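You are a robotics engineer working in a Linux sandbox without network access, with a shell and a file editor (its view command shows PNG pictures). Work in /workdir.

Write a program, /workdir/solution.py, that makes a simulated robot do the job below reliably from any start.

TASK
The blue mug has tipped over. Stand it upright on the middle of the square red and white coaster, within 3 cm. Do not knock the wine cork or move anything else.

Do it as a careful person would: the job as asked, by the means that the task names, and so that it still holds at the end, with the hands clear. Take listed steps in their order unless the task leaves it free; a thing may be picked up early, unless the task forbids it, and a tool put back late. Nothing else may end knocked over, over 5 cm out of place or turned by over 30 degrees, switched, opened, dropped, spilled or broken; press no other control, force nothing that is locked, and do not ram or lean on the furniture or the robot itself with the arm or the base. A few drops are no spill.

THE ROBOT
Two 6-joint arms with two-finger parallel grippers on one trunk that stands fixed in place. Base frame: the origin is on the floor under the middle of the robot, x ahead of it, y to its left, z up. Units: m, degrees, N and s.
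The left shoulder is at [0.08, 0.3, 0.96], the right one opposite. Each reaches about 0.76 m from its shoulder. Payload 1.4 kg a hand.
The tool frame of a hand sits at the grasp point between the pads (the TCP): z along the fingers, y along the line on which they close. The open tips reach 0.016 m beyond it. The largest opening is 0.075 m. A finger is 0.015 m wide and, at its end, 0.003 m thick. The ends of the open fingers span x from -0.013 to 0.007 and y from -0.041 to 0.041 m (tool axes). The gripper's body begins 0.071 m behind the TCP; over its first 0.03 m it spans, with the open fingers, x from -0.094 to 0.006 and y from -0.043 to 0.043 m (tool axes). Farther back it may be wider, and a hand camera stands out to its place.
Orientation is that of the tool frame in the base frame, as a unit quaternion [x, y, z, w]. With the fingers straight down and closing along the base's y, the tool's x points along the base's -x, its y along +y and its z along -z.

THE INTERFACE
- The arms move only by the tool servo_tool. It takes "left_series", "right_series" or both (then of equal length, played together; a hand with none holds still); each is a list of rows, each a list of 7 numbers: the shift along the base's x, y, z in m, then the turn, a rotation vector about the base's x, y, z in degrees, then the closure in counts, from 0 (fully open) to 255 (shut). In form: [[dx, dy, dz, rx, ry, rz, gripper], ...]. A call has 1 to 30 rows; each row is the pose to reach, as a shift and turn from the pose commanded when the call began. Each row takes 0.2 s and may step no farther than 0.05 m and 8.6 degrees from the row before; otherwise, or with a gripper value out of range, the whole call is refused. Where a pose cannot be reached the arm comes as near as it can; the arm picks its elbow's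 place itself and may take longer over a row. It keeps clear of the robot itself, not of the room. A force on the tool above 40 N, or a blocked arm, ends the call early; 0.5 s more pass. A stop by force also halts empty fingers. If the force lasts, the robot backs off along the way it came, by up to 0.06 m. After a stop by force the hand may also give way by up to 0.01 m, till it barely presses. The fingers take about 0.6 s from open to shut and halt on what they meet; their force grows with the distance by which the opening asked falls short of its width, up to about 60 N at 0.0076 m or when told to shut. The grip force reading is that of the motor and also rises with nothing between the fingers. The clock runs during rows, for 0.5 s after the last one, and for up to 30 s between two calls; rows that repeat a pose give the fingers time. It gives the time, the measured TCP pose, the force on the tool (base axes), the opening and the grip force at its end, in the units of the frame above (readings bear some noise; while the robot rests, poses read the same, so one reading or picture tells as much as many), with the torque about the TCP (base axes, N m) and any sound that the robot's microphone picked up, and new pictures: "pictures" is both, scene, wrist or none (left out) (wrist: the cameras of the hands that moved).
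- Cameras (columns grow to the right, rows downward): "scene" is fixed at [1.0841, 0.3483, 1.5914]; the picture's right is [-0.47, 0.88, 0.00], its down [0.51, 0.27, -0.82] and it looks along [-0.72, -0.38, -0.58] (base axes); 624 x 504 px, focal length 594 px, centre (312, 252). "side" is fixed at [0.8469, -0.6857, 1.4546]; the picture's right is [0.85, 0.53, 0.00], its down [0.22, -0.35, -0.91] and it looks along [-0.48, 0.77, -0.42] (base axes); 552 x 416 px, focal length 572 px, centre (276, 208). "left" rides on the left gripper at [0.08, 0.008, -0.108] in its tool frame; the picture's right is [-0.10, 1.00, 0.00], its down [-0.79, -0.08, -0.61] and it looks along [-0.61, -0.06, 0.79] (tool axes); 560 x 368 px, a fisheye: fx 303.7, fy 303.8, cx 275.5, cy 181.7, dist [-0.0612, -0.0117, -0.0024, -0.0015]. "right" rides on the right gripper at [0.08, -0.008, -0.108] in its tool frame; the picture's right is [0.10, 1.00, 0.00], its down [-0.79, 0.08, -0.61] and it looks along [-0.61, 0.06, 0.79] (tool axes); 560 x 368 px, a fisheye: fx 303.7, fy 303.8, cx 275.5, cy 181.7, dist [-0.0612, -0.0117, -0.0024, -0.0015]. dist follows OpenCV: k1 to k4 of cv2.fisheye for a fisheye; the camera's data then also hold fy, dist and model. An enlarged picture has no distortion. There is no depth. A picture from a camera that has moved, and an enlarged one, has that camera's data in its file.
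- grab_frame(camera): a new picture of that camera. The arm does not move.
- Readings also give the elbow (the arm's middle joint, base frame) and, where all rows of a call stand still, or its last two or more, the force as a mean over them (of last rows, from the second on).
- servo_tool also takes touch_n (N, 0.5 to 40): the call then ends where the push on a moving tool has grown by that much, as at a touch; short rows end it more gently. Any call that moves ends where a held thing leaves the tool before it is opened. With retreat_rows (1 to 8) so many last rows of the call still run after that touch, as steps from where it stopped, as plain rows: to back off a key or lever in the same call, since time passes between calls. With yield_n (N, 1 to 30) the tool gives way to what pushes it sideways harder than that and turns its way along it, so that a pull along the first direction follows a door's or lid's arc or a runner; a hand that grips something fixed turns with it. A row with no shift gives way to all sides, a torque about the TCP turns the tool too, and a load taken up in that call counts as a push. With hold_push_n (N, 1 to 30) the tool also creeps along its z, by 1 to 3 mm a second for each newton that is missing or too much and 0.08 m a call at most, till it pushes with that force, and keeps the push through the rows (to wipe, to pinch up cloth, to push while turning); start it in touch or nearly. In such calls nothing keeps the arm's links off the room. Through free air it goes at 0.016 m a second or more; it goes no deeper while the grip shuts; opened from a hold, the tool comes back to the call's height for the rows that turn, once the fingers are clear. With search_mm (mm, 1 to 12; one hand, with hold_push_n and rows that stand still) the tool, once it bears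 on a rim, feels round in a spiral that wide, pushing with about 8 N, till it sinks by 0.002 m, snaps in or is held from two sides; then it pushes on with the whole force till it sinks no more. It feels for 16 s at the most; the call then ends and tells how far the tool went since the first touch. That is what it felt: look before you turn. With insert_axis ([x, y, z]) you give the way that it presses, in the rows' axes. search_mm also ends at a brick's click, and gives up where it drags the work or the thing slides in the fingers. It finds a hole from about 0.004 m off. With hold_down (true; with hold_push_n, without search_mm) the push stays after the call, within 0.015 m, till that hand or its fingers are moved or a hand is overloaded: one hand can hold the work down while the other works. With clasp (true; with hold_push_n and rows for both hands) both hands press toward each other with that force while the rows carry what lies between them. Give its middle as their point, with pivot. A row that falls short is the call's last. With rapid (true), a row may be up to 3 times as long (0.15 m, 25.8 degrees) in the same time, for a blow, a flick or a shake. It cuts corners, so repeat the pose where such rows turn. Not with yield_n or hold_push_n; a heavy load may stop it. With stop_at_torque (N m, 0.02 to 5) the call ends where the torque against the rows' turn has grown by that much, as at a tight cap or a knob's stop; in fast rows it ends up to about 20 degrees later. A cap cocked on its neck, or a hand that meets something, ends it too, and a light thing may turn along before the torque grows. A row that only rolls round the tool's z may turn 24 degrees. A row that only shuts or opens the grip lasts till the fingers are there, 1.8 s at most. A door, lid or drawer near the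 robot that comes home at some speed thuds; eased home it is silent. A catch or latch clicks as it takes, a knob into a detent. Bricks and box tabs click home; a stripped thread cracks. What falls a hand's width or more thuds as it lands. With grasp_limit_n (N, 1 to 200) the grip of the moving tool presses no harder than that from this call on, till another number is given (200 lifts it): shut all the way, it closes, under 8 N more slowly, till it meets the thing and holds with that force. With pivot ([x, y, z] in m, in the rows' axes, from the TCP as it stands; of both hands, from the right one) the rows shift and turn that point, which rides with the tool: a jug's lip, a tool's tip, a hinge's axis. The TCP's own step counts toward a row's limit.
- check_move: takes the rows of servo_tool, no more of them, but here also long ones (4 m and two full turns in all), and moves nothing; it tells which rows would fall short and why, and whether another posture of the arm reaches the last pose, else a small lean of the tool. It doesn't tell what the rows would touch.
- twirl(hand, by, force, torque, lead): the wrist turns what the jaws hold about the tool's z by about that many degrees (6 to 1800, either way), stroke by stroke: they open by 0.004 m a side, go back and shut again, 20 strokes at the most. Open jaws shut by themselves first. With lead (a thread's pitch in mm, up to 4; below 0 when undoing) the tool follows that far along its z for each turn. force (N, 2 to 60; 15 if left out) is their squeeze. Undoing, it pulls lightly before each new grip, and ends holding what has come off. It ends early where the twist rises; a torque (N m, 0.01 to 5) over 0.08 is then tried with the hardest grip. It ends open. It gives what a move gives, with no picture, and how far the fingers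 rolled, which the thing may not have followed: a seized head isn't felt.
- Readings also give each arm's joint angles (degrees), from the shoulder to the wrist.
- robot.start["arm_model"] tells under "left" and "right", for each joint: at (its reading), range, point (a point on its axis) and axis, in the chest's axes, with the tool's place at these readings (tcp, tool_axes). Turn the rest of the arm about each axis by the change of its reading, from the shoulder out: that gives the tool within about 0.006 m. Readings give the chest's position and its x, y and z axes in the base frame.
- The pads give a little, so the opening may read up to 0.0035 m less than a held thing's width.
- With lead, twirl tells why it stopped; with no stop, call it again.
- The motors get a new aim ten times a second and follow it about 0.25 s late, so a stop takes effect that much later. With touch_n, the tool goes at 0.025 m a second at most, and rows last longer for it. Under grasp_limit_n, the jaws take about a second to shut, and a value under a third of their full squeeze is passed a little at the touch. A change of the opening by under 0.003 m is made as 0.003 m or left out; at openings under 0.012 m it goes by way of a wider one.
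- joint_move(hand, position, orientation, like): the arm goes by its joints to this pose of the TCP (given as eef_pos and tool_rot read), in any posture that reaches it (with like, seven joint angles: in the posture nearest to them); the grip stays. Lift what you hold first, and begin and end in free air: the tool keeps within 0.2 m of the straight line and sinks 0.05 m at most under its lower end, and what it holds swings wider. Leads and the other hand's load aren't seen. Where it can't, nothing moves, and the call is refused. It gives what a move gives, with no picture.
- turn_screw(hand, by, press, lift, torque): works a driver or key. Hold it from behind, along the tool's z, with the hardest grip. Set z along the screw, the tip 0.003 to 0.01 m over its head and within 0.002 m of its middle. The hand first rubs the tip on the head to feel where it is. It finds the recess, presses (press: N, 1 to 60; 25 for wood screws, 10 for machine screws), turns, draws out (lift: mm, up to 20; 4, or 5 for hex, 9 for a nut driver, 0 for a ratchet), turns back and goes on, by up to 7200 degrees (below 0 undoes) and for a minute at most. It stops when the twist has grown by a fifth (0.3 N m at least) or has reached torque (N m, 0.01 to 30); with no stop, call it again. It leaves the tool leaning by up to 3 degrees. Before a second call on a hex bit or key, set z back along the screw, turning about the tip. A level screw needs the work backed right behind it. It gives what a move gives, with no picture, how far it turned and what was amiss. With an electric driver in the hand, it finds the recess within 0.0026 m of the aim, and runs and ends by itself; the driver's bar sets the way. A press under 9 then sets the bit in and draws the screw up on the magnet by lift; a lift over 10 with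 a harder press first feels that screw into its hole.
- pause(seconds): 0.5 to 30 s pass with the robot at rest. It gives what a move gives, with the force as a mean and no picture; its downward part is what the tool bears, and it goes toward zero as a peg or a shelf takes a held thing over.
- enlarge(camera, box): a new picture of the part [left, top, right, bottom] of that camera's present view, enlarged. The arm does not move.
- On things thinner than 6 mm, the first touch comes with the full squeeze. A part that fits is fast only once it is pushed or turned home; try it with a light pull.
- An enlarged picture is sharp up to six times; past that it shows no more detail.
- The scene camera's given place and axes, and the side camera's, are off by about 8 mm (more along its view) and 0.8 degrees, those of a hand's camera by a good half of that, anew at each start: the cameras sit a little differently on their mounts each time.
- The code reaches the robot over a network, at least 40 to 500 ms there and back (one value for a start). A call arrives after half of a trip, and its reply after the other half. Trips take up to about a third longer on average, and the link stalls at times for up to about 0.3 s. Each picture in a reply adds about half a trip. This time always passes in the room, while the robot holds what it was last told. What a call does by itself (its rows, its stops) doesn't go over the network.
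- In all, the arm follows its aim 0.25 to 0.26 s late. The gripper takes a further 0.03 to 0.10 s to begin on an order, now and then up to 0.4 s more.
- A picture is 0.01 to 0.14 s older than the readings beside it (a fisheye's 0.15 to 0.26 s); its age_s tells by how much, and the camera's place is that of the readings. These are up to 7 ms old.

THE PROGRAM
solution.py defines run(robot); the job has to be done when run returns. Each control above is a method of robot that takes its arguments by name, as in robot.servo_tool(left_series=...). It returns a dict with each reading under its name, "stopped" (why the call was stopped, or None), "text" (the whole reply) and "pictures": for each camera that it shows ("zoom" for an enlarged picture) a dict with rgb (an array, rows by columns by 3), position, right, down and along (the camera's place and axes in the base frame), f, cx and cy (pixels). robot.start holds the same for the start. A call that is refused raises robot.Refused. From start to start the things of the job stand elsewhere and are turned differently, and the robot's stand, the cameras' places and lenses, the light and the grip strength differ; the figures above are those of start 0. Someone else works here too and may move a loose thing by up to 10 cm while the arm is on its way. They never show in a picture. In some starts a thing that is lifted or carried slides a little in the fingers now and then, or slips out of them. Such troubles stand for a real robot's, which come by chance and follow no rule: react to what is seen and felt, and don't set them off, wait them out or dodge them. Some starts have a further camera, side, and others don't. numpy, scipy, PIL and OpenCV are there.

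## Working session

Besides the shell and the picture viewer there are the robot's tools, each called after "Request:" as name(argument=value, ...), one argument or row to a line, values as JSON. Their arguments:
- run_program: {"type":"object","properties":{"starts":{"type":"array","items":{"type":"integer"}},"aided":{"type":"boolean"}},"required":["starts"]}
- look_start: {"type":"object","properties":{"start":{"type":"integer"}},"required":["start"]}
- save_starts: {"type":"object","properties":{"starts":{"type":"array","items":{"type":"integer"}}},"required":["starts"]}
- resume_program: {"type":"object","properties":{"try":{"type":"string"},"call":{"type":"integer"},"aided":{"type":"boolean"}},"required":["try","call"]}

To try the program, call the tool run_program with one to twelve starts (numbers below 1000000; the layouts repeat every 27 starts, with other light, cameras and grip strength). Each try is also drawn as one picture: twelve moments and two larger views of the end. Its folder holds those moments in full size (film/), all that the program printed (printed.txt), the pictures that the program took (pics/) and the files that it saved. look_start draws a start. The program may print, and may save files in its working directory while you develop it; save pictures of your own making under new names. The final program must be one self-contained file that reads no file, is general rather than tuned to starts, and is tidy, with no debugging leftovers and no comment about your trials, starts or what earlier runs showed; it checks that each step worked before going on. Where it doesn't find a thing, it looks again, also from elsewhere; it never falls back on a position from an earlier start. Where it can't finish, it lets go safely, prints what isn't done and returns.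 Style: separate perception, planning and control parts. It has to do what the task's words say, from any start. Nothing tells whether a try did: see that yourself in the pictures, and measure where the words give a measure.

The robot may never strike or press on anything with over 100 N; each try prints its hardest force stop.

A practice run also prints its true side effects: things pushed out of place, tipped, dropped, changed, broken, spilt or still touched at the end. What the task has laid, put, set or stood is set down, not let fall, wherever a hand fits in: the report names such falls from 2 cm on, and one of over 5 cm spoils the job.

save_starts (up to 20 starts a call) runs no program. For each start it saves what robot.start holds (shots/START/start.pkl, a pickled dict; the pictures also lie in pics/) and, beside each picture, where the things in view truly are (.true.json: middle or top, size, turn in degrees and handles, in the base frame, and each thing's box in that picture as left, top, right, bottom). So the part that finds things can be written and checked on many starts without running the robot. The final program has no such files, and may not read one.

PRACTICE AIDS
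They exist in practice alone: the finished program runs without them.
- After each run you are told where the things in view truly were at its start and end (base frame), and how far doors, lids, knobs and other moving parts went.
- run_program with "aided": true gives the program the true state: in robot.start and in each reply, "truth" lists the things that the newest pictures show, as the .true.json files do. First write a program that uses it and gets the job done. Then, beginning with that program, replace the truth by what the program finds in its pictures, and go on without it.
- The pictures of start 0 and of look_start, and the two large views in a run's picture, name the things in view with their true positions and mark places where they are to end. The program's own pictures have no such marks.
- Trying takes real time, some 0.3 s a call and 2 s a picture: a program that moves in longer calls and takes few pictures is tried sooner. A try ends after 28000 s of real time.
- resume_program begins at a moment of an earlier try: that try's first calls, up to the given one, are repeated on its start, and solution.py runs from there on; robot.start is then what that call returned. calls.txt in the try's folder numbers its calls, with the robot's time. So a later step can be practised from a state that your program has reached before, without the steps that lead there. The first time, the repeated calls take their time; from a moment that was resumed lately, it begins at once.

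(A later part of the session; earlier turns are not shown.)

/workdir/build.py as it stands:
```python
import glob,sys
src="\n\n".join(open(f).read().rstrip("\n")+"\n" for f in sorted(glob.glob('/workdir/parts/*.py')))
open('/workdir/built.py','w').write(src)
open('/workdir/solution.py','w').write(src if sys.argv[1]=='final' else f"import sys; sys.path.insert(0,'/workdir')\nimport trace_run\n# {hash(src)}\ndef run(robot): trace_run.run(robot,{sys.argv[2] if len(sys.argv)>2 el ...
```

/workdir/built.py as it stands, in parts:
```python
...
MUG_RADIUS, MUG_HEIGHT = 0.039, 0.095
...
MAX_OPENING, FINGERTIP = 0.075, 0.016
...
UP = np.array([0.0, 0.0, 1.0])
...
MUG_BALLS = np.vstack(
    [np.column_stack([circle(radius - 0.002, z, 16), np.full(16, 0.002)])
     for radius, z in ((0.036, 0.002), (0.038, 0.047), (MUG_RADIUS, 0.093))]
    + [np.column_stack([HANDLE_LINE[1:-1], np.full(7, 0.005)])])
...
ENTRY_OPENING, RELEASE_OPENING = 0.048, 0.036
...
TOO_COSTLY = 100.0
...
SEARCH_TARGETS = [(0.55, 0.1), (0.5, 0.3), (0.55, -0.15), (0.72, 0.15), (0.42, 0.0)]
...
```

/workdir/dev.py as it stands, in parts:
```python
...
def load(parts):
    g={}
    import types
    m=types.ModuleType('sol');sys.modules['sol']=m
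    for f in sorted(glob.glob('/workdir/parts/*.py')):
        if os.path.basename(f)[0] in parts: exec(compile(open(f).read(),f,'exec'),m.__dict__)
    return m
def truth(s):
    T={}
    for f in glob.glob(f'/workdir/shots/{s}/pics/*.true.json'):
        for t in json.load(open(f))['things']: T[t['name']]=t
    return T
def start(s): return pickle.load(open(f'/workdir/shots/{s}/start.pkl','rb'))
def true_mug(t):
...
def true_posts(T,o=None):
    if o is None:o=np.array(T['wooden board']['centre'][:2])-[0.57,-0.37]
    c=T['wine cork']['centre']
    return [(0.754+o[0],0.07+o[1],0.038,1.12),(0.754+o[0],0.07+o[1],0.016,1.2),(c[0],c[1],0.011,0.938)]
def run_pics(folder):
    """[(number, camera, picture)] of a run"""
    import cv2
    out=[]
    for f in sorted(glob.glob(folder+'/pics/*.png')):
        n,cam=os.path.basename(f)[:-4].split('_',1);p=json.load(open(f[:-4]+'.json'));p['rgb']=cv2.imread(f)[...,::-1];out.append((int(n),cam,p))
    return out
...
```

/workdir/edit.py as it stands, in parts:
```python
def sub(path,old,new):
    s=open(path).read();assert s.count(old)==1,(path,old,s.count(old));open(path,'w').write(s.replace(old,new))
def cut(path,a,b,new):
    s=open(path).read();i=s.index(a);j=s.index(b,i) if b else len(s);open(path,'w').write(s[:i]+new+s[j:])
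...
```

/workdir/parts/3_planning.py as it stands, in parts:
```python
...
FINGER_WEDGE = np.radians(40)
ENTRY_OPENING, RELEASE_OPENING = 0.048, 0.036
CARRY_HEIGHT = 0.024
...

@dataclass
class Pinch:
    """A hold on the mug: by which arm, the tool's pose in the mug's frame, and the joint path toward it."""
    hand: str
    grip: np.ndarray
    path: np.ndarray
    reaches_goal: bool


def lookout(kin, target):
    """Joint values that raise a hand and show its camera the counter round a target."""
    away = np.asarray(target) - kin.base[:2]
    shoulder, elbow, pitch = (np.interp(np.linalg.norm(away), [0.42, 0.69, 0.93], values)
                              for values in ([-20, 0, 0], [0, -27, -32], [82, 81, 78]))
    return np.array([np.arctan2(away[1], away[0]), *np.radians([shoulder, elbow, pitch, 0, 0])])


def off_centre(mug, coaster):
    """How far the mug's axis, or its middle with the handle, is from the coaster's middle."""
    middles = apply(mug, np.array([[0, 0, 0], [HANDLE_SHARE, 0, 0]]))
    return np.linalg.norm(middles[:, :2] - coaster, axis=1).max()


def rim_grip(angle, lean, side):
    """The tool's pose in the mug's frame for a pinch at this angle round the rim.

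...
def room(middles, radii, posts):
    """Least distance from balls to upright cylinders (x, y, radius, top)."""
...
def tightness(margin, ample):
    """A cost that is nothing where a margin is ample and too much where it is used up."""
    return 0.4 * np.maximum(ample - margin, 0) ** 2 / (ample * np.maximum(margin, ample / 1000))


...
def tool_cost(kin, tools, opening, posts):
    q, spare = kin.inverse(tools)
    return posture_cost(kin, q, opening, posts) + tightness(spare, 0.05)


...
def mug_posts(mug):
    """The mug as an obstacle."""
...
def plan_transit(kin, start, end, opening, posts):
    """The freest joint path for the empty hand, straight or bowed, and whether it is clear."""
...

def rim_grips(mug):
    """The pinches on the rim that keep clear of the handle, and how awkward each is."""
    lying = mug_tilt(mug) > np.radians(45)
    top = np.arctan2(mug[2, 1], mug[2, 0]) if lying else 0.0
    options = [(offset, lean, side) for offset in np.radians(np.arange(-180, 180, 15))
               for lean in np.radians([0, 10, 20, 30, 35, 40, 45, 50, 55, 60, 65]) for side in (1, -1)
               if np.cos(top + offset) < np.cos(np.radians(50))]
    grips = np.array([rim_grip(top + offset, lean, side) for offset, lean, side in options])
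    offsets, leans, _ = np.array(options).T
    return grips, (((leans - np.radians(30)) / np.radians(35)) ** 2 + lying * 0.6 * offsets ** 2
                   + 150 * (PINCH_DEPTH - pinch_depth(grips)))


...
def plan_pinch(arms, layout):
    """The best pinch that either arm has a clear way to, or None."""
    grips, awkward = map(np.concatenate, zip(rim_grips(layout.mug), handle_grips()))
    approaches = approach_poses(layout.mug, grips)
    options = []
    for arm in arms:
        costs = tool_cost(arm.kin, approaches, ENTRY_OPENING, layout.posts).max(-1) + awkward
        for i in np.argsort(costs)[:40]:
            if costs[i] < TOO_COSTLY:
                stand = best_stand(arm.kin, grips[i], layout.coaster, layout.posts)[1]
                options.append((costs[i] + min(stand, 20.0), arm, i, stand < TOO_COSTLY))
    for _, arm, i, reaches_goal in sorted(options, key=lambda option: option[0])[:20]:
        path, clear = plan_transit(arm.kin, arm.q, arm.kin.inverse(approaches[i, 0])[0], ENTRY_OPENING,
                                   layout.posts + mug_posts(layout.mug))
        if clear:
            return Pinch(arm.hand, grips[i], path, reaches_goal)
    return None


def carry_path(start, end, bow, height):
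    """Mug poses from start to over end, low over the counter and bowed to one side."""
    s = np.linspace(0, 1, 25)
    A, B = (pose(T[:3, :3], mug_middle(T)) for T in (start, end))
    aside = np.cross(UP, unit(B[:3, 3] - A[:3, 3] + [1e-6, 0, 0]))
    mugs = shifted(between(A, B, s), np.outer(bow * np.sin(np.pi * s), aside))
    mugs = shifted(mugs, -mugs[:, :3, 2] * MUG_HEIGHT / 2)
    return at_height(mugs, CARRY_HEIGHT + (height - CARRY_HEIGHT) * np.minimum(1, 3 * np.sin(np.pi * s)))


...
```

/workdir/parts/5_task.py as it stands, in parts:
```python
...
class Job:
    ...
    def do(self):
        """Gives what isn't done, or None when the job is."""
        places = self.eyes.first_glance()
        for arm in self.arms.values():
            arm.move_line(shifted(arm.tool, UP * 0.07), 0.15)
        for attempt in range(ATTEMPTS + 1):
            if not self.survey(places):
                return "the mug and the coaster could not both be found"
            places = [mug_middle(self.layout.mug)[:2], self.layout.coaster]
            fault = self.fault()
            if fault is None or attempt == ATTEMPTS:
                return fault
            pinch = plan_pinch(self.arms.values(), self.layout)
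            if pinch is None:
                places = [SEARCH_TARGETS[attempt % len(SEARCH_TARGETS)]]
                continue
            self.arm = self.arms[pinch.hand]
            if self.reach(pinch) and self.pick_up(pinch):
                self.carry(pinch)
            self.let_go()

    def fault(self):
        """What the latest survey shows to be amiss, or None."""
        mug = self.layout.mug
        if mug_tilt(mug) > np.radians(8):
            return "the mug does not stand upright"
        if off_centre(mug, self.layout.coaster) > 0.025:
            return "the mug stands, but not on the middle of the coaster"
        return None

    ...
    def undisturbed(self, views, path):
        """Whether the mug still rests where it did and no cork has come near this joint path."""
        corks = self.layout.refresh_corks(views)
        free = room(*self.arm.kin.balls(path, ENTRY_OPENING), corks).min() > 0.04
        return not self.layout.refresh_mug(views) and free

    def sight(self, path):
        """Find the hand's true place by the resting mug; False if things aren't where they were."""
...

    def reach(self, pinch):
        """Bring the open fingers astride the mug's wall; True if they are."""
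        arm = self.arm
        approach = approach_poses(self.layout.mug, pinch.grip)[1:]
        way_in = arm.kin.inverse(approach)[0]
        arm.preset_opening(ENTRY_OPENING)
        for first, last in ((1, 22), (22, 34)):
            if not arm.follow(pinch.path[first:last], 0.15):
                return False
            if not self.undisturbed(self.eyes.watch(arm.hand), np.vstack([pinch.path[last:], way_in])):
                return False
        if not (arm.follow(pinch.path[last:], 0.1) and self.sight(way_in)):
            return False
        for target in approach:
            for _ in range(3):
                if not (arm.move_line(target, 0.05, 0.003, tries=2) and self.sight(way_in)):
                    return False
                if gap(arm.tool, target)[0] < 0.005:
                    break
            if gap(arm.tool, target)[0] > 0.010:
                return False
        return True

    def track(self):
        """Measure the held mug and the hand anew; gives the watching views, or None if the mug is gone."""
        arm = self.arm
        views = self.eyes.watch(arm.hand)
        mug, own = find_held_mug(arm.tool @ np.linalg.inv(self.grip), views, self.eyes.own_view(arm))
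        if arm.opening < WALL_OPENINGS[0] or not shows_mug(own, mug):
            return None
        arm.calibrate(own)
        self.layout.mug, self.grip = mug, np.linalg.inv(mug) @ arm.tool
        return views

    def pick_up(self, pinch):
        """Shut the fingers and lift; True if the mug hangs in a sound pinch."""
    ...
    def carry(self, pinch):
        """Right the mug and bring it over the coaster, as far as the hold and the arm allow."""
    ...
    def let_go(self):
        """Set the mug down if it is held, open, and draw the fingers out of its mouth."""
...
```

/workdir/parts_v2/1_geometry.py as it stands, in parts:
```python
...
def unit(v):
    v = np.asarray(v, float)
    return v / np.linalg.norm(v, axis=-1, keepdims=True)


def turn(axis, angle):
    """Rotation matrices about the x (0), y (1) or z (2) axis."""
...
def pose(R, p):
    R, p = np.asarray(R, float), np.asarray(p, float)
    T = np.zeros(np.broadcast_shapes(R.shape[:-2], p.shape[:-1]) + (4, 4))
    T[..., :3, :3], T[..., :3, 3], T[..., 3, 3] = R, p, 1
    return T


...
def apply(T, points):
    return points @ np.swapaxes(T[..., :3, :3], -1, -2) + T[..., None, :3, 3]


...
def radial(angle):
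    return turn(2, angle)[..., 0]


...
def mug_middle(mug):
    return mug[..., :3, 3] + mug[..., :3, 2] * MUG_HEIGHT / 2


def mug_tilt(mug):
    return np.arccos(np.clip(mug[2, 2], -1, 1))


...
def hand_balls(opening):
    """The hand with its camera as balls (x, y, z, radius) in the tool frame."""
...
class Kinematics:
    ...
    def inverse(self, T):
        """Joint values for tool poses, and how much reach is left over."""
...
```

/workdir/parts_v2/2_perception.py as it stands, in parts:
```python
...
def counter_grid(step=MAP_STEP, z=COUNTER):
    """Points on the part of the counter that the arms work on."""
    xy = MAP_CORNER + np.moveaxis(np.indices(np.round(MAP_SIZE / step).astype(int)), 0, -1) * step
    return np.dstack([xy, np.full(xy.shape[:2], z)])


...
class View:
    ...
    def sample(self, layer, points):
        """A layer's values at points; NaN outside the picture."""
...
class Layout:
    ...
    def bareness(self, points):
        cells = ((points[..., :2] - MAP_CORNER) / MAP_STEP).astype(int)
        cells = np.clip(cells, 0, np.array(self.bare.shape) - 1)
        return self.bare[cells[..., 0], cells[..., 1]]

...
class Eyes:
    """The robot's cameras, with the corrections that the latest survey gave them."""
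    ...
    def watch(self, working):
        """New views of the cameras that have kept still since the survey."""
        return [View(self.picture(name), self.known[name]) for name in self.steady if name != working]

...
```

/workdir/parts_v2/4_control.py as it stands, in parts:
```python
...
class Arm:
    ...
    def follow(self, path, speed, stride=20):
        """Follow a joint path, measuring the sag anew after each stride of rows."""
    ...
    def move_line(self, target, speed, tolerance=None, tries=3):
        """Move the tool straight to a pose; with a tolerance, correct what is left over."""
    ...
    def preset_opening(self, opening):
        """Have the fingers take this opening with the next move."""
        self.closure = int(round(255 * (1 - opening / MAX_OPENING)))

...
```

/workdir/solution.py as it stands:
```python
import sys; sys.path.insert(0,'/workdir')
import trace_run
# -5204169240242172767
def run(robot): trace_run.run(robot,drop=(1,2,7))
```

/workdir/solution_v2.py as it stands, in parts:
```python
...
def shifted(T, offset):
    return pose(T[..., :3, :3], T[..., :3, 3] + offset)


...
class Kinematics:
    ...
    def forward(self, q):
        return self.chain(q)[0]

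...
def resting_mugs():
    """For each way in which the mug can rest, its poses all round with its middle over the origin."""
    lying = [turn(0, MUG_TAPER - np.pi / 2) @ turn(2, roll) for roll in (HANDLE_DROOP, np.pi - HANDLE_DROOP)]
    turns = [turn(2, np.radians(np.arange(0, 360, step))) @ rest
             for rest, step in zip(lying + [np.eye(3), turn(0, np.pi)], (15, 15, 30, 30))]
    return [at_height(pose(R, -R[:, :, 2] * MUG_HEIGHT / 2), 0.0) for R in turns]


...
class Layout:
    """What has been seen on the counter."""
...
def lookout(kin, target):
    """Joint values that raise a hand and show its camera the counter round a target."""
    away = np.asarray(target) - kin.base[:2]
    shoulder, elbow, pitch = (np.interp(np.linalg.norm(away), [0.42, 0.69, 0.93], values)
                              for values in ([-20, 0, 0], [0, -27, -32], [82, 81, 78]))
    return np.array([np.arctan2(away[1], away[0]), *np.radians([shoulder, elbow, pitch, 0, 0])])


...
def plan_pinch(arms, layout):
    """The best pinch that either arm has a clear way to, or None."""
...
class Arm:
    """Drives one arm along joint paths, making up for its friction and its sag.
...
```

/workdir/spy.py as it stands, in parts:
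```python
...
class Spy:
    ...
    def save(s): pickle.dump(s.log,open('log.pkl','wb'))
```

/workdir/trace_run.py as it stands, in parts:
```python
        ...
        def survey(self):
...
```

```bash
cd /workdir && cp parts_v2/* parts/ && python3 build.py final && cmp solution.py solution_v2.py && cat > t_x.py <<'E'
from dev import *
from multiprocessing import Pool
S=load('01234')
class Rb:start=start(11)
arms=[S.Arm(Rb,h) for h in S.HANDS]
for a in arms:
    q=S.lookout(a.kin,(.57,-.05));T=a.kin.forward(q);a.reply=dict(a.reply,**{a.hand+'_eef_pos':T[:3,3],a.hand+'_tool_rot':S.Rotation.from_matrix(T[:3,:3]).as_quat()})
rest=S.resting_mugs()
bear=lambda M:int(round(np.degrees(np.arctan2(M[1,2],M[0,2]))))
def job(a):
    x,y=a;out=[]
    for fam in (0,1):
        s=''
        for M in sorted(rest[fam],key=bear):
            M=S.shifted(M,[x,y,0]);L=S.Layout(M,np.array([.52,.12]),[(.56,.3,.011,.938)],[(.77,.07,.038,1.12),(.77,.07,.016,1.2)],[(.56,-.31,.04,.98)],np.ones((160,265),np.float32))
            p=S.plan_pinch(arms,L)
            s+='.' if p is None else p.hand[0].upper()
        out.append(s)
    return x,y,out
print('mouth bearing',sorted(map(bear,rest[0])))
with Pool(2) as p:
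    for r in p.map(job,[(x,y) for x in(.42,.5,.58,.66,.73) for y in(-.17,-.08,.02,.15)]):print(*r)
E
time python3 t_x.py
python3 - <<'E'
from dev import *
for s in range(27):
    try:T=truth(s);M=true_mug(T['blue mug']) if 'blue mug' in T else true_mug([t for n,t in T.items() if 'mug' in n][0])
    except Exception as e:print(s,e);continue
    m=M[:3,3]+M[:3,2]*.0475
    co=[t for n,t in T.items() if 'coaster' in n][0]['centre']
    print(s,m[:2].round(3),'mouth',round(np.degrees(np.arctan2(M[1,2],M[0,2]))),'handle',round(np.degrees(np.arctan2(M[1,0],M[0,0]))),'coaster',np.round(co[:2],3),'cork',np.round(T['wine cork']['centre'][:2],3))
E
```

```text
mouth bearing [-165, -150, -135, -120, -105, -90, -75, -60, -45, -30, -15, 0, 15, 30, 45, 60, 75, 90, 105, 120, 135, 150, 165, 180]
0.42 -0.17 ['LLLRRRRR....LLLLLLLLLLLL', 'LLLRRRRR....LLLLLLLLLLLL']
0.42 -0.08 ['LLLLRRRRRR..LLLLLLLLLLLL', 'LLLLRRRRRR..LLLLLLLLLLLL']
0.42 0.02 ['LLLLRRRRRRR..LLLLLLLLLLL', 'LLLLRRRRRRR..LLLLLLLLLLL']
0.42 0.15 ['RLLLLRRRRRR...LLLLLLRRRR', 'LLLLLRRRRRR...LLLLLLRRRR']
0.5 -0.17 ['LLLRRR.......LLLLLLLLLLL', 'LLLRRR.......LLLLLLLLLLL']
0.5 -0.08 ['LLLLRRRRR...LLLLLLLLLLLL', 'LLLLRRRRR...LLLLLLLLLLLL']
0.5 0.02 ['LLLLRRRRRR...LLLLLLLLLLL', 'LLLLRRRRRR...LLLLLLLLLLL']
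0.5 0.15 ['LLLLLRRRRR....LLLLLLLLLL', 'LLLLLRRRRR....LLLLLLLLLL']
0.58 -0.17 ['LLRR..........LLLLLLLLLL', 'LLRR..........LLLLLLLLLL']
0.58 -0.08 ['LLLRRRRR......LLLLLLLLLL', 'LLLRRRRR......LLLLLLLLLL']
0.58 0.02 ['LLLLLRRRR....LLLLLLLLLLL', 'LLLLRRRRR....LLLLLLLLLLL']
0.58 0.15 ['LLLLLRRRR.....LLL.LLLLLL', 'LLLLLRRRR.....LLL.LLLLLL']
0.66 -0.17 ['RR...RRR........LRLLLLLL', 'RR...RRR........LRLLLLLL']
0.66 -0.08 ['LLRRRRRR.......LLLLLLLLL', 'LLRRRRRR.......LLLLLLLLL']
0.66 0.02 ['LLLLRRRR.......LLLLLLLLL', 'LLLLRRRR.......LLLLLLLLL']
0.66 0.15 ['LLLLLRR........LLLLLLLLL', 'LLLLLRR........LLLLLLLLL']
0.73 -0.17 ['RR.RRR............RRRRRR', 'RR.RRR............RRRRRR']
0.73 -0.08 ['LRRRRR............LLLLRL', 'RRRRRR............LLLLLL']
0.73 0.02 ['LLRRRRR............LLLLL', 'LLRRRRR............LLLLL']
0.73 0.15 ['LLLL............LLLLLLLL', 'LLLL............LLLLLLLL']
0 [ 0.601 -0.091] mouth 81 handle -8 coaster [0.473 0.121] cork [0.588 0.265]
1 [ 0.601 -0.041] mouth 81 handle -8 coaster [0.506 0.151] cork [0.635 0.429]
2 [ 0.601 -0.041] mouth 81 handle -8 coaster [0.476 0.375] cork [0.646 0.389]
3 [ 0.601 -0.091] mouth 81 handle -8 coaster [0.462 0.35 ] cork [0.63  0.513]
4 [ 0.551 -0.091] mouth 81 handle -8 coaster [0.5  0.08] cork [0.415 0.194]
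5 [ 0.551 -0.091] mouth 81 handle -8 coaster [0.418 0.226] cork [0.509 0.426]
6 [ 0.651 -0.091] mouth 81 handle -8 coaster [0.512 0.06 ] cork [0.621 0.207]
7 [ 0.601 -0.091] mouth 81 handle -8 coaster [0.523 0.229] cork [0.625 0.228]
8 [ 0.601 -0.091] mouth 81 handle -8 coaster [0.51  0.175] cork [0.441 0.307]
9 [ 0.601 -0.041] mouth 81 handle -8 coaster [0.546 0.323] cork [0.478 0.433]
10 [ 0.551 -0.141] mouth 81 handle -8 coaster [ 0.541 -0.007] cork [0.578 0.285]
11 [ 0.543 -0.084] mouth 78 handle -11 coaster [ 0.538 -0.011] cork [0.546 0.297]
12 [ 0.651 -0.041] mouth 81 handle -8 coaster [0.506 0.069] cork [0.594 0.31 ]
13 [ 0.601 -0.091] mouth 81 handle -8 coaster [0.619 0.064] cork [0.6   0.277]
14 [ 0.551 -0.091] mouth 81 handle -8 coaster [0.439 0.07 ] cork [0.531 0.196]
15 [ 0.601 -0.091] mouth 81 handle -8 coaster [0.458 0.062] cork [0.621 0.199]
16 [ 0.601 -0.091] mouth 81 handle -8 coaster [0.474 0.376] cork [0.6  0.38]
17 [ 0.601 -0.091] mouth 81 handle -8 coaster [0.486 0.069] cork [0.453 0.171]
18 [ 0.601 -0.041] mouth 81 handle -8 coaster [0.536 0.123] cork [0.556 0.412]
19 [ 0.601 -0.141] mouth 81 handle -8 coaster [0.468 0.1  ] cork [0.442 0.2  ]
20 [ 0.601 -0.141] mouth 81 handle -8 coaster [0.564 0.029] cork [0.643 0.169]
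21 [ 0.601 -0.141] mouth 81 handle -8 coaster [0.5  0.09] cork [0.474 0.259]
22 [ 0.601 -0.041] mouth 81 handle -8 coaster [0.45  0.139] cork [0.559 0.268]
23 [ 0.651 -0.091] mouth 81 handle -8 coaster [0.538 0.097] cork [0.679 0.151]
24 [ 0.601 -0.141] mouth 81 handle -8 coaster [0.526 0.146] cork [0.63  0.167]
25 [ 0.601 -0.091] mouth 81 handle -8 coaster [0.482 0.105] cork [0.431 0.226]
26 [ 0.601 -0.091] mouth 81 handle -8 coaster [0.486 0.22 ] cork [0.599 0.335]
real	2m10.617s
user	3m58.056s
sys	0m4.595s
```

```bash
cd /workdir && ls runs | tail -30; ls runs/028_start66 runs/028_start66/film; cat runs/028_start66/printed.txt | tail -20; cat build.py trace_run.py; cat edit.py
```

```text
026_start3089
026_start3116
026_start3143
026_start3170
026_start3197
026_start3224
027_start132682
027_start14814
027_start229594
027_start239408
027_start250950
027_start287803
027_start298866
027_start376027
027_start386673
027_start694496
027_start792513
027_start8556
028_start65
028_start66
028_start67
028_start68
028_start69
028_start70
028_start71
028_start72
028_start73
028_start74
028_start75
028_start76
runs/028_start66:
calls.txt
film
film.png
log.pkl
pics
printed.txt
solution.py
trace.txt

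runs/028_start66/film:
00_0s.png
01_22s.png
02_35s.png
03_54s.png
04_64s.png
05_90s.png
06_108s.png
07_135s.png
08_159s.png
09_187s.png
10_199s.png
11_225s.png
   slack at call 56 row 4 of 8 tilt 90
   convey failed t0 #60 true [687, -67] h1 tilt89
Not done: the mug does not stand upright.
RESULT axis [181, -136] worst 226 tilt 89 surveys 13
import glob,sys
src="\n\n".join(open(f).read().rstrip("\n")+"\n" for f in sorted(glob.glob('/workdir/parts/*.py')))
open('/workdir/built.py','w').write(src)
open('/workdir/solution.py','w').write(src if sys.argv[1]=='final' else f"import sys; sys.path.insert(0,'/workdir')\nimport trace_run\n# {hash(src)}\ndef run(robot): trace_run.run(robot,{sys.argv[2] if len(sys.argv)>2 else ''})\n")
"""diagnostics round the built program (aided runs only)"""
from spy import *
import importlib,io,contextlib
import built as S
def run(robot,hide_side=False,keep=False,fake=None,drop=None,resumed=False):
    if resumed:
        print(list(robot.start));st=dict(start(11),**robot.start);st['pictures']={};st['truth']=[]
        for c in('scene','side','left','right'):
            g=robot.grab_frame(camera=c);st['pictures'][c]=g['pictures'][c];st['truth']+=g.get('truth',[])
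        robot.start=st
    robot=Spy(robot,keep=keep,hide_side=hide_side);log=open('trace.txt','w');J=S.Job
    def P(*a): print(*a,file=log,flush=True)
    mm=lambda v:(np.asarray(v)*1000).round().astype(int).tolist()
    def state(job):
        T=true_mug(robot.T['mug']);s='t%.0f #%d true %s h%d tilt%d'%(robot.log[-1][3].get('time',0),robot.n,mm(T[:2,3]),S.mug_height(T)*1000,np.degrees(S.mug_tilt(T)))
        if job.layout is not None:
            M=job.layout.mug;s+=' err %s %s cerr %s'%(mm(S.mug_middle(M)-S.mug_middle(T)),np.degrees(S.to_rotvec(T[:3,:3].T@M[:3,:3])).round().astype(int).tolist(),mm(job.layout.coaster-robot.T['coaster']['centre'][:2]))
        if job.arm is not None:
            a=job.arm;s+=' bias %s open %.1f/%.0fN'%((a.bias*[1e3,1e3,1e3,57,57,57]).round().astype(int).tolist(),a.opening*1000,a.reply[a.hand+'_gripper_force'])
            b,r=a.kin.balls(a.q,a.opening);tp=true_posts(robot.T,o);s+=' room %d/%d'%(S.room(b,r,tp)*1000,S.room(S.apply(T,S.MUG_BALLS[:,:3]),S.MUG_BALLS[:,3],tp)*1000)
            if job.grip is not None:s+=' depth %d'%(S.pinch_depth(job.grip)*1000)
        return s
    o=np.array(robot.T['wooden board']['centre'][:2])-[0.57,-0.37]
    stats={}
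    def wrap(name):
        f=getattr(J,name)
        def g(self,*a):
            r=f(self,*a);stats[name]=stats.get(name,0)+1
            v='views' if isinstance(r,list) else r
            P(name,v,state(self))
            if name=='survey' and r:P('    steady',list(self.eyes.steady),'corks',[mm(c[:2]) for c in self.layout.corks],'true',mm(robot.T['wine cork']['centre'][:2]),'bottles',[mm(c[:2]-np.array(true_posts(robot.T,o)[0][:2])) for c in self.layout.bottles[::2]])
            if name in('reach','pick_up','convey') and not r:print('  ',name,'failed',state(self).split(' err')[0])
            return r
        setattr(J,name,g)
    for n in('survey','sight','reach','track','pick_up','convey','carry','set_down','let_go'):wrap(n)
    if fake:   # the first survey reports a thing somewhere else: as if it were moved just after it
        sv=S.Eyes.survey;done=[];rng=np.random.default_rng(int(robot.T['coaster']['centre'][0]*1e3))
        def survey(self):
            L=sv(self)
            if not done:
                done.append(1);what=fake if fake!='any' else ['mug','coaster','cork'][rng.integers(3)]
                a=rng.uniform(*((1.6,4.7) if what=='mug' else (-1.5,1.5)));d=rng.uniform(.02,.1)*np.array([np.cos(a),np.sin(a),0]);print('   fake',what,mm(d))
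                if what=='mug':L.mug=S.shifted(L.mug,d)
                if what=='coaster':L.coaster=L.coaster+d[:2]
                if what=='cork':L.corks=[(x+d[0],y+d[1],r,t) for x,y,r,t in L.corks]
            return L
        S.Eyes.survey=survey
    if drop:   # the grip goes slack once, somewhere in the first carry
        rng=np.random.default_rng(500+int(robot.T['coaster']['centre'][1]*1e3)+drop[2]);left=[int(rng.integers(drop[0],drop[1]+1))];cv=J.convey;on=[0];raw=robot.r
        def convey(self,w):
            on[0]=1
            try:return cv(self,w)
            finally:on[0]=0
        J.convey=convey
        class Slack:
            def __getattr__(s,n):return getattr(raw,n)
            def servo_tool(s,**kw):
                if on[0]:
                    left[0]-=1
                    if left[0]==0:
                        k=[k for k in kw if k.endswith('series')][0];rows=[list(r) for r in kw[k]];i=int(rng.integers(max(len(rows)-3,1)))
                        for r in rows[i:i+int(rng.integers(2,4))]:r[6]=185
                        kw[k]=rows+[rows[-1][:6]+[255]];print('   slack at call',robot.n+1,'row',i,'of',len(rows),'tilt',robot.T['mug']['tilt'])
                return raw.servo_tool(**kw)
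        robot.r=Slack()
    pp=S.plan_pinch
    def plan(k,l):
        p=pp(k,l);P('pinch',p and (p.hand,bool(p.reaches_goal),mm(p.grip[:3,3]),'lean',np.degrees(np.arccos(-p.grip[2,2])).round()));return p
    S.plan_pinch=plan
    try:S.run(robot)
    finally:
        robot.save();T=true_mug(robot.T['mug']);c=np.array(robot.T['coaster']['centre'][:2])
        print('RESULT axis',mm(T[:2,3]-c),'worst',mm(S.off_centre(T,c)),'tilt',robot.T['mug']['tilt'],'surveys',stats.get('survey'))
def sub(path,old,new):
    s=open(path).read();assert s.count(old)==1,(path,old,s.count(old));open(path,'w').write(s.replace(old,new))
def cut(path,a,b,new):
    s=open(path).read();i=s.index(a);j=s.index(b,i) if b else len(s);open(path,'w').write(s[:i]+new+s[j:])
G,P,L,C,J=('parts/'+n+'.py' for n in('1_geometry','2_perception','3_planning','4_control','5_task'))
```

```bash
cd /workdir && python3 - <<'E'
from PIL import Image
ims=[Image.open(f'runs/028_start{s}/film/'+sorted(__import__('os').listdir(f'runs/028_start{s}/film'))[-1]) for s in(66,67,73)]
print(ims[0].size)
W=sum(i.size[0] for i in ims);o=Image.new('RGB',(W,ims[0].size[1]));x=0
for i in ims:o.paste(i,(x,0));x+=i.size[0]
o.save('v/a.png')
E
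python3 - <<'E'
from dev import *
for s in (11,12,13,19):
    T=truth(s)
    print(s,{n:(np.round(t['centre'],3).tolist(),t.get('size')) for n,t in T.items()})
E
cat spy.py
```

```text
(640, 400)
11 {'mug': ([0.56, -0.087, 0.931], [0.116, 0.078, 0.095]), 'coaster': ([0.538, -0.011, 0.901], [0.094, 0.094, 0.002]), 'wine cork': ([0.546, 0.297, 0.919], [0.022, 0.022, 0.038]), 'lemon': ([0.512, -0.31, 0.95], [0.084, 0.058, 0.057]), 'wooden board': ([0.52, -0.37, 0.911], [0.34, 0.22, 0.022]), 'lime': ([0.527, -0.45, 0.945], [0.059, 0.048, 0.046]), 'serving drawer': ([0.576, -0.185, 0.761], None), 'wooden spoon': ([0.652, 0.35, 0.908], [0.299, 0.048, 0.016]), 'bar drawer': ([0.576, 0.5, 0.762], None)}
12 {'mug': ([0.668, -0.043, 0.931], [0.116, 0.078, 0.095]), 'coaster': ([0.506, 0.069, 0.901], [0.094, 0.094, 0.002]), 'wine cork': ([0.594, 0.31, 0.919], [0.022, 0.022, 0.038]), 'wooden board': ([0.62, -0.32, 0.911], [0.34, 0.22, 0.022]), 'lemon': ([0.612, -0.26, 0.95], [0.084, 0.058, 0.057]), 'lime': ([0.627, -0.4, 0.945], [0.059, 0.048, 0.046]), 'serving drawer': ([0.676, -0.135, 0.761], None), 'wooden spoon': ([0.752, 0.4, 0.908], [0.299, 0.048, 0.016]), 'bar drawer': ([0.676, 0.55, 0.762], None)}
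13 {'mug': ([0.618, -0.093, 0.931], [0.116, 0.078, 0.095]), 'coaster': ([0.619, 0.064, 0.901], [0.094, 0.094, 0.002]), 'wine cork': ([0.6, 0.277, 0.919], [0.022, 0.022, 0.038]), 'lemon': ([0.562, -0.31, 0.95], [0.084, 0.058, 0.057]), 'wooden board': ([0.57, -0.37, 0.911], [0.34, 0.22, 0.022]), 'lime': ([0.577, -0.45, 0.945], [0.059, 0.048, 0.046]), 'serving drawer': ([0.626, -0.185, 0.761], None), 'bar drawer': ([0.626, 0.5, 0.762], None), 'wooden spoon': ([0.702, 0.35, 0.908], [0.299, 0.048, 0.016])}
19 {'mug': ([0.618, -0.143, 0.931], [0.116, 0.078, 0.095]), 'coaster': ([0.468, 0.1, 0.901], [0.094, 0.094, 0.002]), 'wine cork': ([0.442, 0.2, 0.919], [0.022, 0.022, 0.038]), 'lemon': ([0.562, -0.36, 0.95], [0.084, 0.058, 0.057]), 'wooden board': ([0.57, -0.42, 0.911], [0.34, 0.22, 0.022]), 'lime': ([0.577, -0.5, 0.945], [0.059, 0.048, 0.046]), 'serving drawer': ([0.626, -0.236, 0.761], None), 'bar drawer': ([0.626, 0.45, 0.762], None), 'wooden spoon': ([0.702, 0.3, 0.908], [0.299, 0.048, 0.016])}
from dev import *
class Spy:
    """wraps the robot and logs the truth at every call"""
    def __init__(s,robot,keep=False,hide_side=False):
        s.r=robot;s.start=robot.start;s.Refused=robot.Refused;s.T={};s.log=[];s.n=0;s.shut=-9;s.keep=keep;s.note(robot.start,'start',{})
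        if hide_side: s.start=dict(robot.start,pictures={k:v for k,v in robot.start['pictures'].items() if k!='side'})
    def note(s,r,name,kw):
        for t in r.get('truth',[]):
            if t['name'] in('mug','coaster','wine cork','red wine bottle','lemon','wooden spoon'):
                o=s.T.get(t['name'])
                if o and np.linalg.norm(np.array(o['centre'])-t['centre'])>0.004 and (t['name']!='mug' or s.open>0.02 and min(r.get('left_opening',1),r.get('right_opening',1))>0.02 and s.n>s.shut+5):
                    print('   !! MOVED',t['name'],o['centre'],o['yaw'],o['tilt'],'->',t['centre'],t['yaw'],t['tilt'],'call',s.n,'tcp',r.get('left_eef_pos'))
            s.T[t['name']]=t
        s.open=min(r['left_opening'],r['right_opening']) if 'left_opening' in r and 'right_opening' in r else getattr(s,'open',1)
        if s.open<0.02:s.shut=s.n
        if r.get('stopped'):print('   !! STOPPED call',s.n,r['stopped'],'|',[l for l in r['text'].split('\n') if 'sound' in l or 'heard' in l])
        s.log.append((s.n,name,kw,{k:v for k,v in r.items() if k!='text' and (s.keep or k!='pictures')},dict(s.T)))
    def __getattr__(s,name):
        def f(**kw):
            r=getattr(s.r,name)(**kw);s.n+=1;s.note(r,name,kw);return r
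        return f
    def save(s): pickle.dump(s.log,open('log.pkl','wb'))
```

View /workdir/v/a.png

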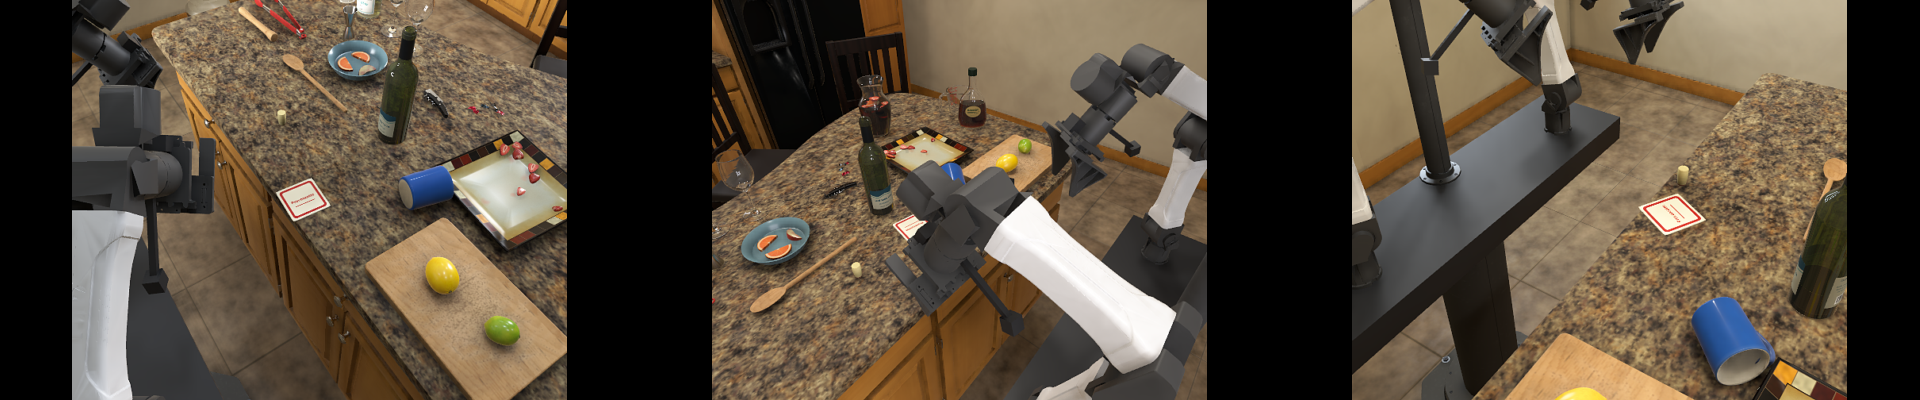

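```bash
cd /workdir && cat t_moved.py; cat > t_x.py <<'E'
from dev import *
from multiprocessing import Pool
S=load('01234')
def job(s):
    class Rb:start=start(s)
    T=truth(s);M0=true_mug(T['mug']);o=np.array(T['wooden board']['centre'][:2])-[0.57,-0.37];tp=true_posts(T)
    arms=[S.Arm(Rb,h) for h in S.HANDS];c=np.array(T['coaster']['centre'][:2])
    for a in arms:
        q=S.lookout(a.kin,(S.mug_middle(M0)[:2]+c)/2);F=a.kin.forward(q);a.reply=dict(a.reply,**{a.hand+'_eef_pos':F[:3,3],a.hand+'_tool_rot':S.Rotation.from_matrix(F[:3,:3]).as_quat()})
    out=''
    for r in(.05,.1):
      for ang in range(0,360,45):
        M=S.shifted(M0,r*S.radial(np.radians(ang)))
        L=S.Layout(M,c,[tp[2]],tp[:2],[(*T['lemon']['centre'][:2],.04,.98)],np.ones((160,265),np.float32))
        p=S.plan_pinch(arms,L);out+='.' if p is None else p.hand[0]
      out+=' '
    return s,S.mug_middle(M0)[:2].round(2),out
with Pool(2) as p:
    for r in p.map(job,range(27)):print(*r)
E
time python3 t_x.py
```

```text
from dev import *
S=load('0123');rng=np.random.default_rng(1);bad=[];n=0;costs=[]
for s in range(27):
    st=start(s);T=truth(s);kins={h:S.Kinematics(st,h) for h in S.HANDS};posts=true_posts(T);M=true_mug(T['mug']);c=np.array(T['coaster']['centre'][:2])
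    for k in range(5):
        a=rng.uniform(0,6.28);d=rng.uniform(.04,.1)*np.array([np.cos(a),np.sin(a),0]);yaw=np.radians(rng.uniform(-30,30))
        mid=S.mug_middle(M);R=S.turn(2,yaw);N=S.pose(R@M[:3,:3],mid+d+R@(M[:3,3]-mid))
        if S.room(S.apply(N,S.MUG_BALLS[:,:3]),S.MUG_BALLS[:,3],posts)<0.02:continue
        L=S.Layout(N,c,posts[2:],posts[:2],__import__('cv2').blur(np.float32(S.counter_grid()[...,0]>T['wooden board']['centre'][0]-0.18),(25,25)));p=S.plan_pinch(kins,L);n+=1
        ok=p is not None and S.plan_righting(kins[p.hand],p.grip,L) is not None
        if not ok or p.cost>5:print(s,(M[:2,3]*1000).round(),(d[:2]*1000).round(),round(np.degrees(yaw)),p and (p.hand,round(p.cost,1),p.reaches_goal),ok)
        if not ok:bad.append(s)
print(len(bad),'of',n)
0 [ 0.6  -0.09] llllllll .lllllll 
1 [ 0.6  -0.04] llllllll .lllllll 
2 [ 0.6  -0.04] llllllll .lllllll 
3 [ 0.6  -0.09] llllllll .lllllll 
4 [ 0.55 -0.09] rlllllll .lllllll 
5 [ 0.55 -0.09] llllllll .lllllll 
6 [ 0.65 -0.09] llllllll .lllllr. 
7 [ 0.6  -0.09] llllllll .lllllll 
8 [ 0.6  -0.09] llllllll .lllllll 
9 [ 0.6  -0.04] llllllll .lllllll 
10 [ 0.55 -0.14] llllllll .lllllll 
11 [ 0.54 -0.08] llllllll .lllllll 
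12 [ 0.65 -0.04] llllllll .llllll. 
13 [ 0.6  -0.09] llllllll .lllllll 
14 [ 0.55 -0.09] llllllll .lllllll 
15 [ 0.6  -0.09] llllllll .lllllll 
16 [ 0.6  -0.09] llllllll .lllllll 
17 [ 0.6  -0.09] llllllll .lllllll 
18 [ 0.6  -0.04] llllllll .lllllll 
19 [ 0.6  -0.14] llllllll .lllllrr 
20 [ 0.6  -0.14] llllllll .lllllrr 
21 [ 0.6  -0.14] llllllll .lllllrr 
22 [ 0.6  -0.04] llllllll .lllllll 
23 [ 0.65 -0.09] llllllll .l.lllr. 
24 [ 0.6  -0.14] llllllll .lllllrr 
25 [ 0.6  -0.09] llllllll .lllllll 
26 [ 0.6  -0.09] llllllll .lllllll 
real	1m14.784s
user	2m11.844s
sys	0m2.792s
```

```bash
cd /workdir && python3 - <<'E'
from edit import *
cut(L,'@dataclass\nclass Pinch:','def lookout(','''@dataclass
class Approach:
    """An empty hand's way to the mug: a joint path to where it looks, then the tool's poses from there on."""
    hand: str
    opening: float
    path: np.ndarray
    poses: np.ndarray


@dataclass
class Pinch:
    """A hold on the rim: the way to it, the tool's pose in the mug's frame, and whether it serves to the end."""
    approach: Approach
    grip: np.ndarray
    reaches_goal: bool


@dataclass
class Shove:
    """A push that slews the lying mug: the way to its beginning, and the tool's poses along it."""
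    approach: Approach
    poses: np.ndarray


''')
sub(L,'''def rim_grips(mug):''','''def plan_approach(arm, poses, opening, layout):
    """The arm's way to the first of these poses and on through the others, or None if it isn't clear."""
    path, clear = plan_transit(arm.kin, arm.q, arm.kin.inverse(poses[0])[0], opening,
                               layout.posts + mug_posts(layout.mug))
    return Approach(arm.hand, opening, path, poses[1:]) if clear else None


def rim_grips(mug):''')
cut(L,'''        path, clear = plan_transit(arm.kin, arm.q, arm.kin.inverse(approaches[i, 0])[0], ENTRY_OPENING,''','def carry_path(','''        approach = plan_approach(arm, approaches[i], ENTRY_OPENING, layout)
        if approach:
            return Pinch(approach, grips[i], reaches_goal)
    return None


def slewing(mug, end, sense):
    """The lying mug's poses, and the fingertips' places, as one end of it is pushed round the other."""
    lever = end * unit(mug[:3, 2] * [1, 1, 0])
    pivot = mug_middle(mug) - lever * MUG_HEIGHT / 2
    tip = lever * (MUG_HEIGHT - 0.018) - sense * np.cross(UP, lever) * (MUG_RADIUS + 0.008) + UP * 0.005
    angles = np.radians(np.arange(-15, 46, 10))
    turns = turn(2, sense * np.maximum(angles, 0))
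    return pose(turns, pivot - turns @ pivot) @ mug, pivot + turn(2, sense * angles) @ tip


def shove_options(kin, mugs, tips, posts):
    """The tool's poses for a push, for each way in which the fingers may point, and what each costs."""
    away = np.arctan2(tips[0, 1] - kin.base[1], tips[0, 0] - kin.base[0])
    yaw, pitch, roll = np.radians(list(product(range(-45, 46, 15), range(25, 80, 5), range(-90, 91, 45)))).T
    turns = (turn(2, away + yaw) @ turn(1, pitch) @ turn(0, roll) @ kin.tool_axes)[:, None]
    tools = pose(turns, tips - FINGERTIP * turns[..., 2])
    hand = hand_balls(SHOVE_OPENING)
    from_middle = np.abs(apply(np.linalg.inv(mugs) @ tools, hand[:, :3]) - UP * MUG_HEIGHT / 2)
    beside = room(from_middle, hand[:, 3], [(0, 0, MUG_RADIUS, MUG_HEIGHT / 2)])
    cost = tool_cost(kin, shifted(tools, -UP * 0.02), SHOVE_OPENING, posts) + tightness(beside + 0.006, 0.005)
    return tools, cost.max(-1)


def plan_shove(arms, layout):
    """The push that turns the lying mug's mouth best toward an arm, or None."""
    options = []
    for end, sense in product((1, -1), repeat=2):
        mugs, tips = slewing(layout.mug, end, sense)
        before_mouth = mug_middle(mugs[-1]) + 0.2 * mugs[-1, :3, 2]
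        balls = apply(mugs[2:], MUG_BALLS[:, :3])
        drawbacks = (100 * min(np.linalg.norm(before_mouth - arm.kin.base) for arm in arms)
                     + 10 * (1 - layout.bareness(balls).mean())
                     + tightness(room(balls, MUG_BALLS[:, 3], layout.posts).min(), 0.05))
        for arm in arms:
            tools, costs = shove_options(arm.kin, mugs, tips, layout.posts)
            options += [(drawbacks + costs[i], arm, tools[i]) for i in np.argsort(costs)[:3]]
    for cost, arm, tools in sorted(options, key=lambda option: option[0]):
        poses = shifted(tools[0], np.outer([0.06, 0], UP))
        approach = plan_approach(arm, poses, SHOVE_OPENING, layout) if cost < 2 * TOO_COSTLY else None
        if approach:
            return Shove(approach, tools[1:])
    return None


''')
sub(L,'ENTRY_OPENING, RELEASE_OPENING = 0.048, 0.036','ENTRY_OPENING, RELEASE_OPENING, SHOVE_OPENING = 0.048, 0.036, 0.0')
cut(J,'''            if pinch is None:
                places = [SEARCH''','    def fault(','''            lying = mug_tilt(self.layout.mug) > np.radians(60)
            shove = plan_shove(self.arms.values(), self.layout) if lying and not pinch else None
            if pinch:
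                if self.reach(pinch.approach) and self.pick_up(pinch):
                    self.carry(pinch)
            elif shove:
                if self.reach(shove.approach):
                    self.slew(shove)
            else:
                places = [SEARCH_TARGETS[attempt % len(SEARCH_TARGETS)]]
            self.let_go()

''')
cut(J,'    def reach(self, pinch):','''            for _ in range(3):
                if not (arm.move_line(target, 0.05''','''    def reach(self, approach):
        """Bring a hand to the mug, looking out on the way; True if it has arrived."""
        arm = self.arm = self.arms[approach.hand]
        way_in = arm.kin.inverse(approach.poses)[0]
        arm.preset_opening(approach.opening)
        for first, last in ((1, 22), (22, 34)):
            if not arm.follow(approach.path[first:last], 0.15):
                return False
            if not self.undisturbed(self.eyes.watch(arm.hand), np.vstack([approach.path[last:], way_in])):
                return False
        if not (arm.follow(approach.path[last:], 0.1) and self.sight(way_in)):
            return False
        for target in approach.poses:
''')
sub(J,'''    def track(self):''','''    def slew(self, shove):
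        """Push the lying mug round, back off and rise."""
        arm = self.arm
        arm.follow(arm.kin.inverse(shove.poses)[0], 0.04)
        back = unit(shove.poses[-2, :3, 3] - shove.poses[-1, :3, 3])
        for offset in (back * 0.015, UP * 0.07):
            arm.move_line(shifted(arm.tool, offset), 0.06)

    def track(self):''')
E
sed -i "s/P('pinch',p and (p.hand,/P('pinch',p and (p.approach.hand,/; s/for n in('survey','sight','reach',/for n in('survey','sight','reach','slew',/" trace_run.py
cat > t_y.py <<'E'
from dev import *
import cv2
S=load('01234')
out=[]
for s in(66,67,73):
    P=run_pics(f'runs/028_start{s}');last={}
    for n,c,p in P:last[c]=p
    class Rb:
        start=start(11)
        def grab_frame(self,camera):return {'pictures':{camera:last[camera]}}
    E=S.Eyes(Rb());L=E.survey()
    arms=[S.Arm(Rb,h) for h in S.HANDS]
    for a in arms:
        q=S.lookout(a.kin,(.57,-.05));T=a.kin.forward(q);a.reply=dict(a.reply,**{a.hand+'_eef_pos':T[:3,3],a.hand+'_tool_rot':S.Rotation.from_matrix(T[:3,:3]).as_quat()})
    M=L.mug;print(s,S.mug_middle(M),M[:3,2],M[:3,0],np.round(L.posts,3).tolist())
    for end,sense in S.product((1,-1),repeat=2):
        mugs,tips=S.slewing(M,end,sense);b=S.apply(mugs[2:],S.MUG_BALLS[:,:3]);bm=S.mug_middle(mugs[-1])+.2*mugs[-1,:3,2]
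        r=[]
        for a in arms:
            tools,c=S.shove_options(a.kin,mugs,tips,L.posts);i=c.argmin();r+=[a.hand,round(c[i],1),tools[i,0,:3,2].round(2)]
        print('  ',end,sense,'pot',round(100*min(np.linalg.norm(bm-a.kin.base) for a in arms),1),'bare',round(L.bareness(b).mean(),2),'room',round(S.room(b,S.MUG_BALLS[:,3],L.posts).min(),3),*r)
    sh=S.plan_shove(arms,L);print('  ->',sh and (sh.approach.hand,sh.poses[0,:3,3],sh.poses[-1,:3,3]))
    pickle.dump((M,L.coaster,L.corks,L.bottles,L.fruit,L.bare),open(f'v/lay{s}.pkl','wb'))
    v=E.known['scene'];im=np.nan_to_num(np.nanmean([w.sample(w.rgb,S.counter_grid(.002)) for w in E.steady.values()],0));im=np.uint8(np.clip(im*130,0,255))[::-1,::-1]
    out.append(np.vstack([im,np.dstack([cv2.resize(np.uint8(L.bare*255),im.shape[1::-1])[::-1,::-1]]*3)]))
cv2.imwrite('v/a.png',np.hstack(out)[...,::-1])
E
time python3 t_y.py
```

```text
66 [ 0.7381 -0.0806  0.9381] [ 0.973  -0.2305  0.0087] [ 0.2108  0.8733 -0.4393] [[0.6, 0.308, 0.011, 0.938], [0.812, 0.124, 0.038, 1.12], [0.812, 0.124, 0.016, 1.2], [0.612, -0.264, 0.04, 0.98], [0.62, -0.396, 0.04, 0.98]]
   1 1 pot 87.6 bare 0.51 room 0.088 left 6012.0 [ 0.86 -0.05 -0.5 ] right 936.0 [ 0.84  0.19 -0.5 ]
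   1 -1 pot 76.2 bare 0.48 room 0.095 left 3386.9 [ 0.67 -0.55 -0.5 ] right 3888.1 [ 0.81 -0.12 -0.57]
   -1 1 pot 90.2 bare 0.43 room 0.103 left 0.6 [ 0.7  -0.58 -0.42] right 17.9 [ 0.9   0.12 -0.42]
   -1 -1 pot 80.8 bare 0.39 room 0.087 left 685.4 [ 0.59 -0.69 -0.42] right 2.1 [ 0.62  0.34 -0.71]
  -> ('right', array([ 0.6914, -0.1324,  0.9544]), array([ 0.694 , -0.0562,  0.9544]))
67 [ 0.6439 -0.1304  0.9378] [ 0.7604 -0.6494  0.0078] [ 0.5852  0.6799 -0.442 ] [[0.6, 0.276, 0.011, 0.938], [0.752, 0.068, 0.038, 1.12], [0.752, 0.068, 0.016, 1.2], [0.552, -0.296, 0.04, 0.98]]
   1 1 pot 82.5 bare 0.28 room 0.085 left 1916.8 [ 0.77 -0.39 -0.5 ] right 1.6 [ 0.76 -0.05 -0.64]
   1 -1 pot 57.0 bare 0.19 room 0.062 left 2580.0 [ 0.56 -0.59 -0.57] right 1211.5 [ 0.71  0.04 -0.71]
   -1 1 pot 78.7 bare 0.15 room 0.059 left 0.3 [ 0.87 -0.25 -0.42] right 0.3 [ 0.89 -0.15 -0.42]
   -1 -1 pot 63.3 bare 0.18 room 0.101 left 0.2 [ 0.77 -0.39 -0.5 ] right 0.2 [ 0.77 -0.02 -0.64]
  -> ('right', array([ 0.5778, -0.1545,  0.9531]), array([ 0.6149, -0.0879,  0.9531]))
73 [ 0.6796 -0.153   0.938 ] [ 0.7184 -0.6955  0.011 ] [ 0.6247  0.6382 -0.45  ] [[0.444, 0.196, 0.011, 0.938], [0.76, 0.016, 0.038, 1.12], [0.76, 0.016, 0.016, 1.2], [0.56, -0.36, 0.04, 0.98]]
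   1 1 pot 85.3 bare 0.3 room 0.044 left 3271.1 [ 0.89 -0.17 -0.42] right 0.3 [ 0.81 -0.31 -0.5 ]
   1 -1 pot 59.4 bare 0.33 room 0.09 left 5042.9 [ 0.43 -0.8  -0.42] right 1772.8 [ 0.74 -0.2  -0.64]
   -1 1 pot 81.5 bare 0.33 room 0.087 left 5.5 [ 0.87 -0.25 -0.42] right 1.3 [ 0.88 -0.2  -0.42]
   -1 -1 pot 65.8 bare 0.22 room 0.069 left 0.5 [ 0.81 -0.4  -0.42] right 0.1 [ 0.75  0.15 -0.64]
  -> ('right', array([ 0.6123, -0.1763,  0.9533]), array([ 0.6534, -0.1121,  0.9533]))/workdir/t_y.py:24: RuntimeWarning: Mean of empty slice
  v=E.known['scene'];im=np.nan_to_num(np.nanmean([w.sample(w.rgb,S.counter_grid(.002)) for w in E.steady.values()],0));im=np.uint8(np.clip(im*130,0,255))[::-1,::-1]

real	0m20.313s
user	0m21.074s
sys	0m0.918s
```

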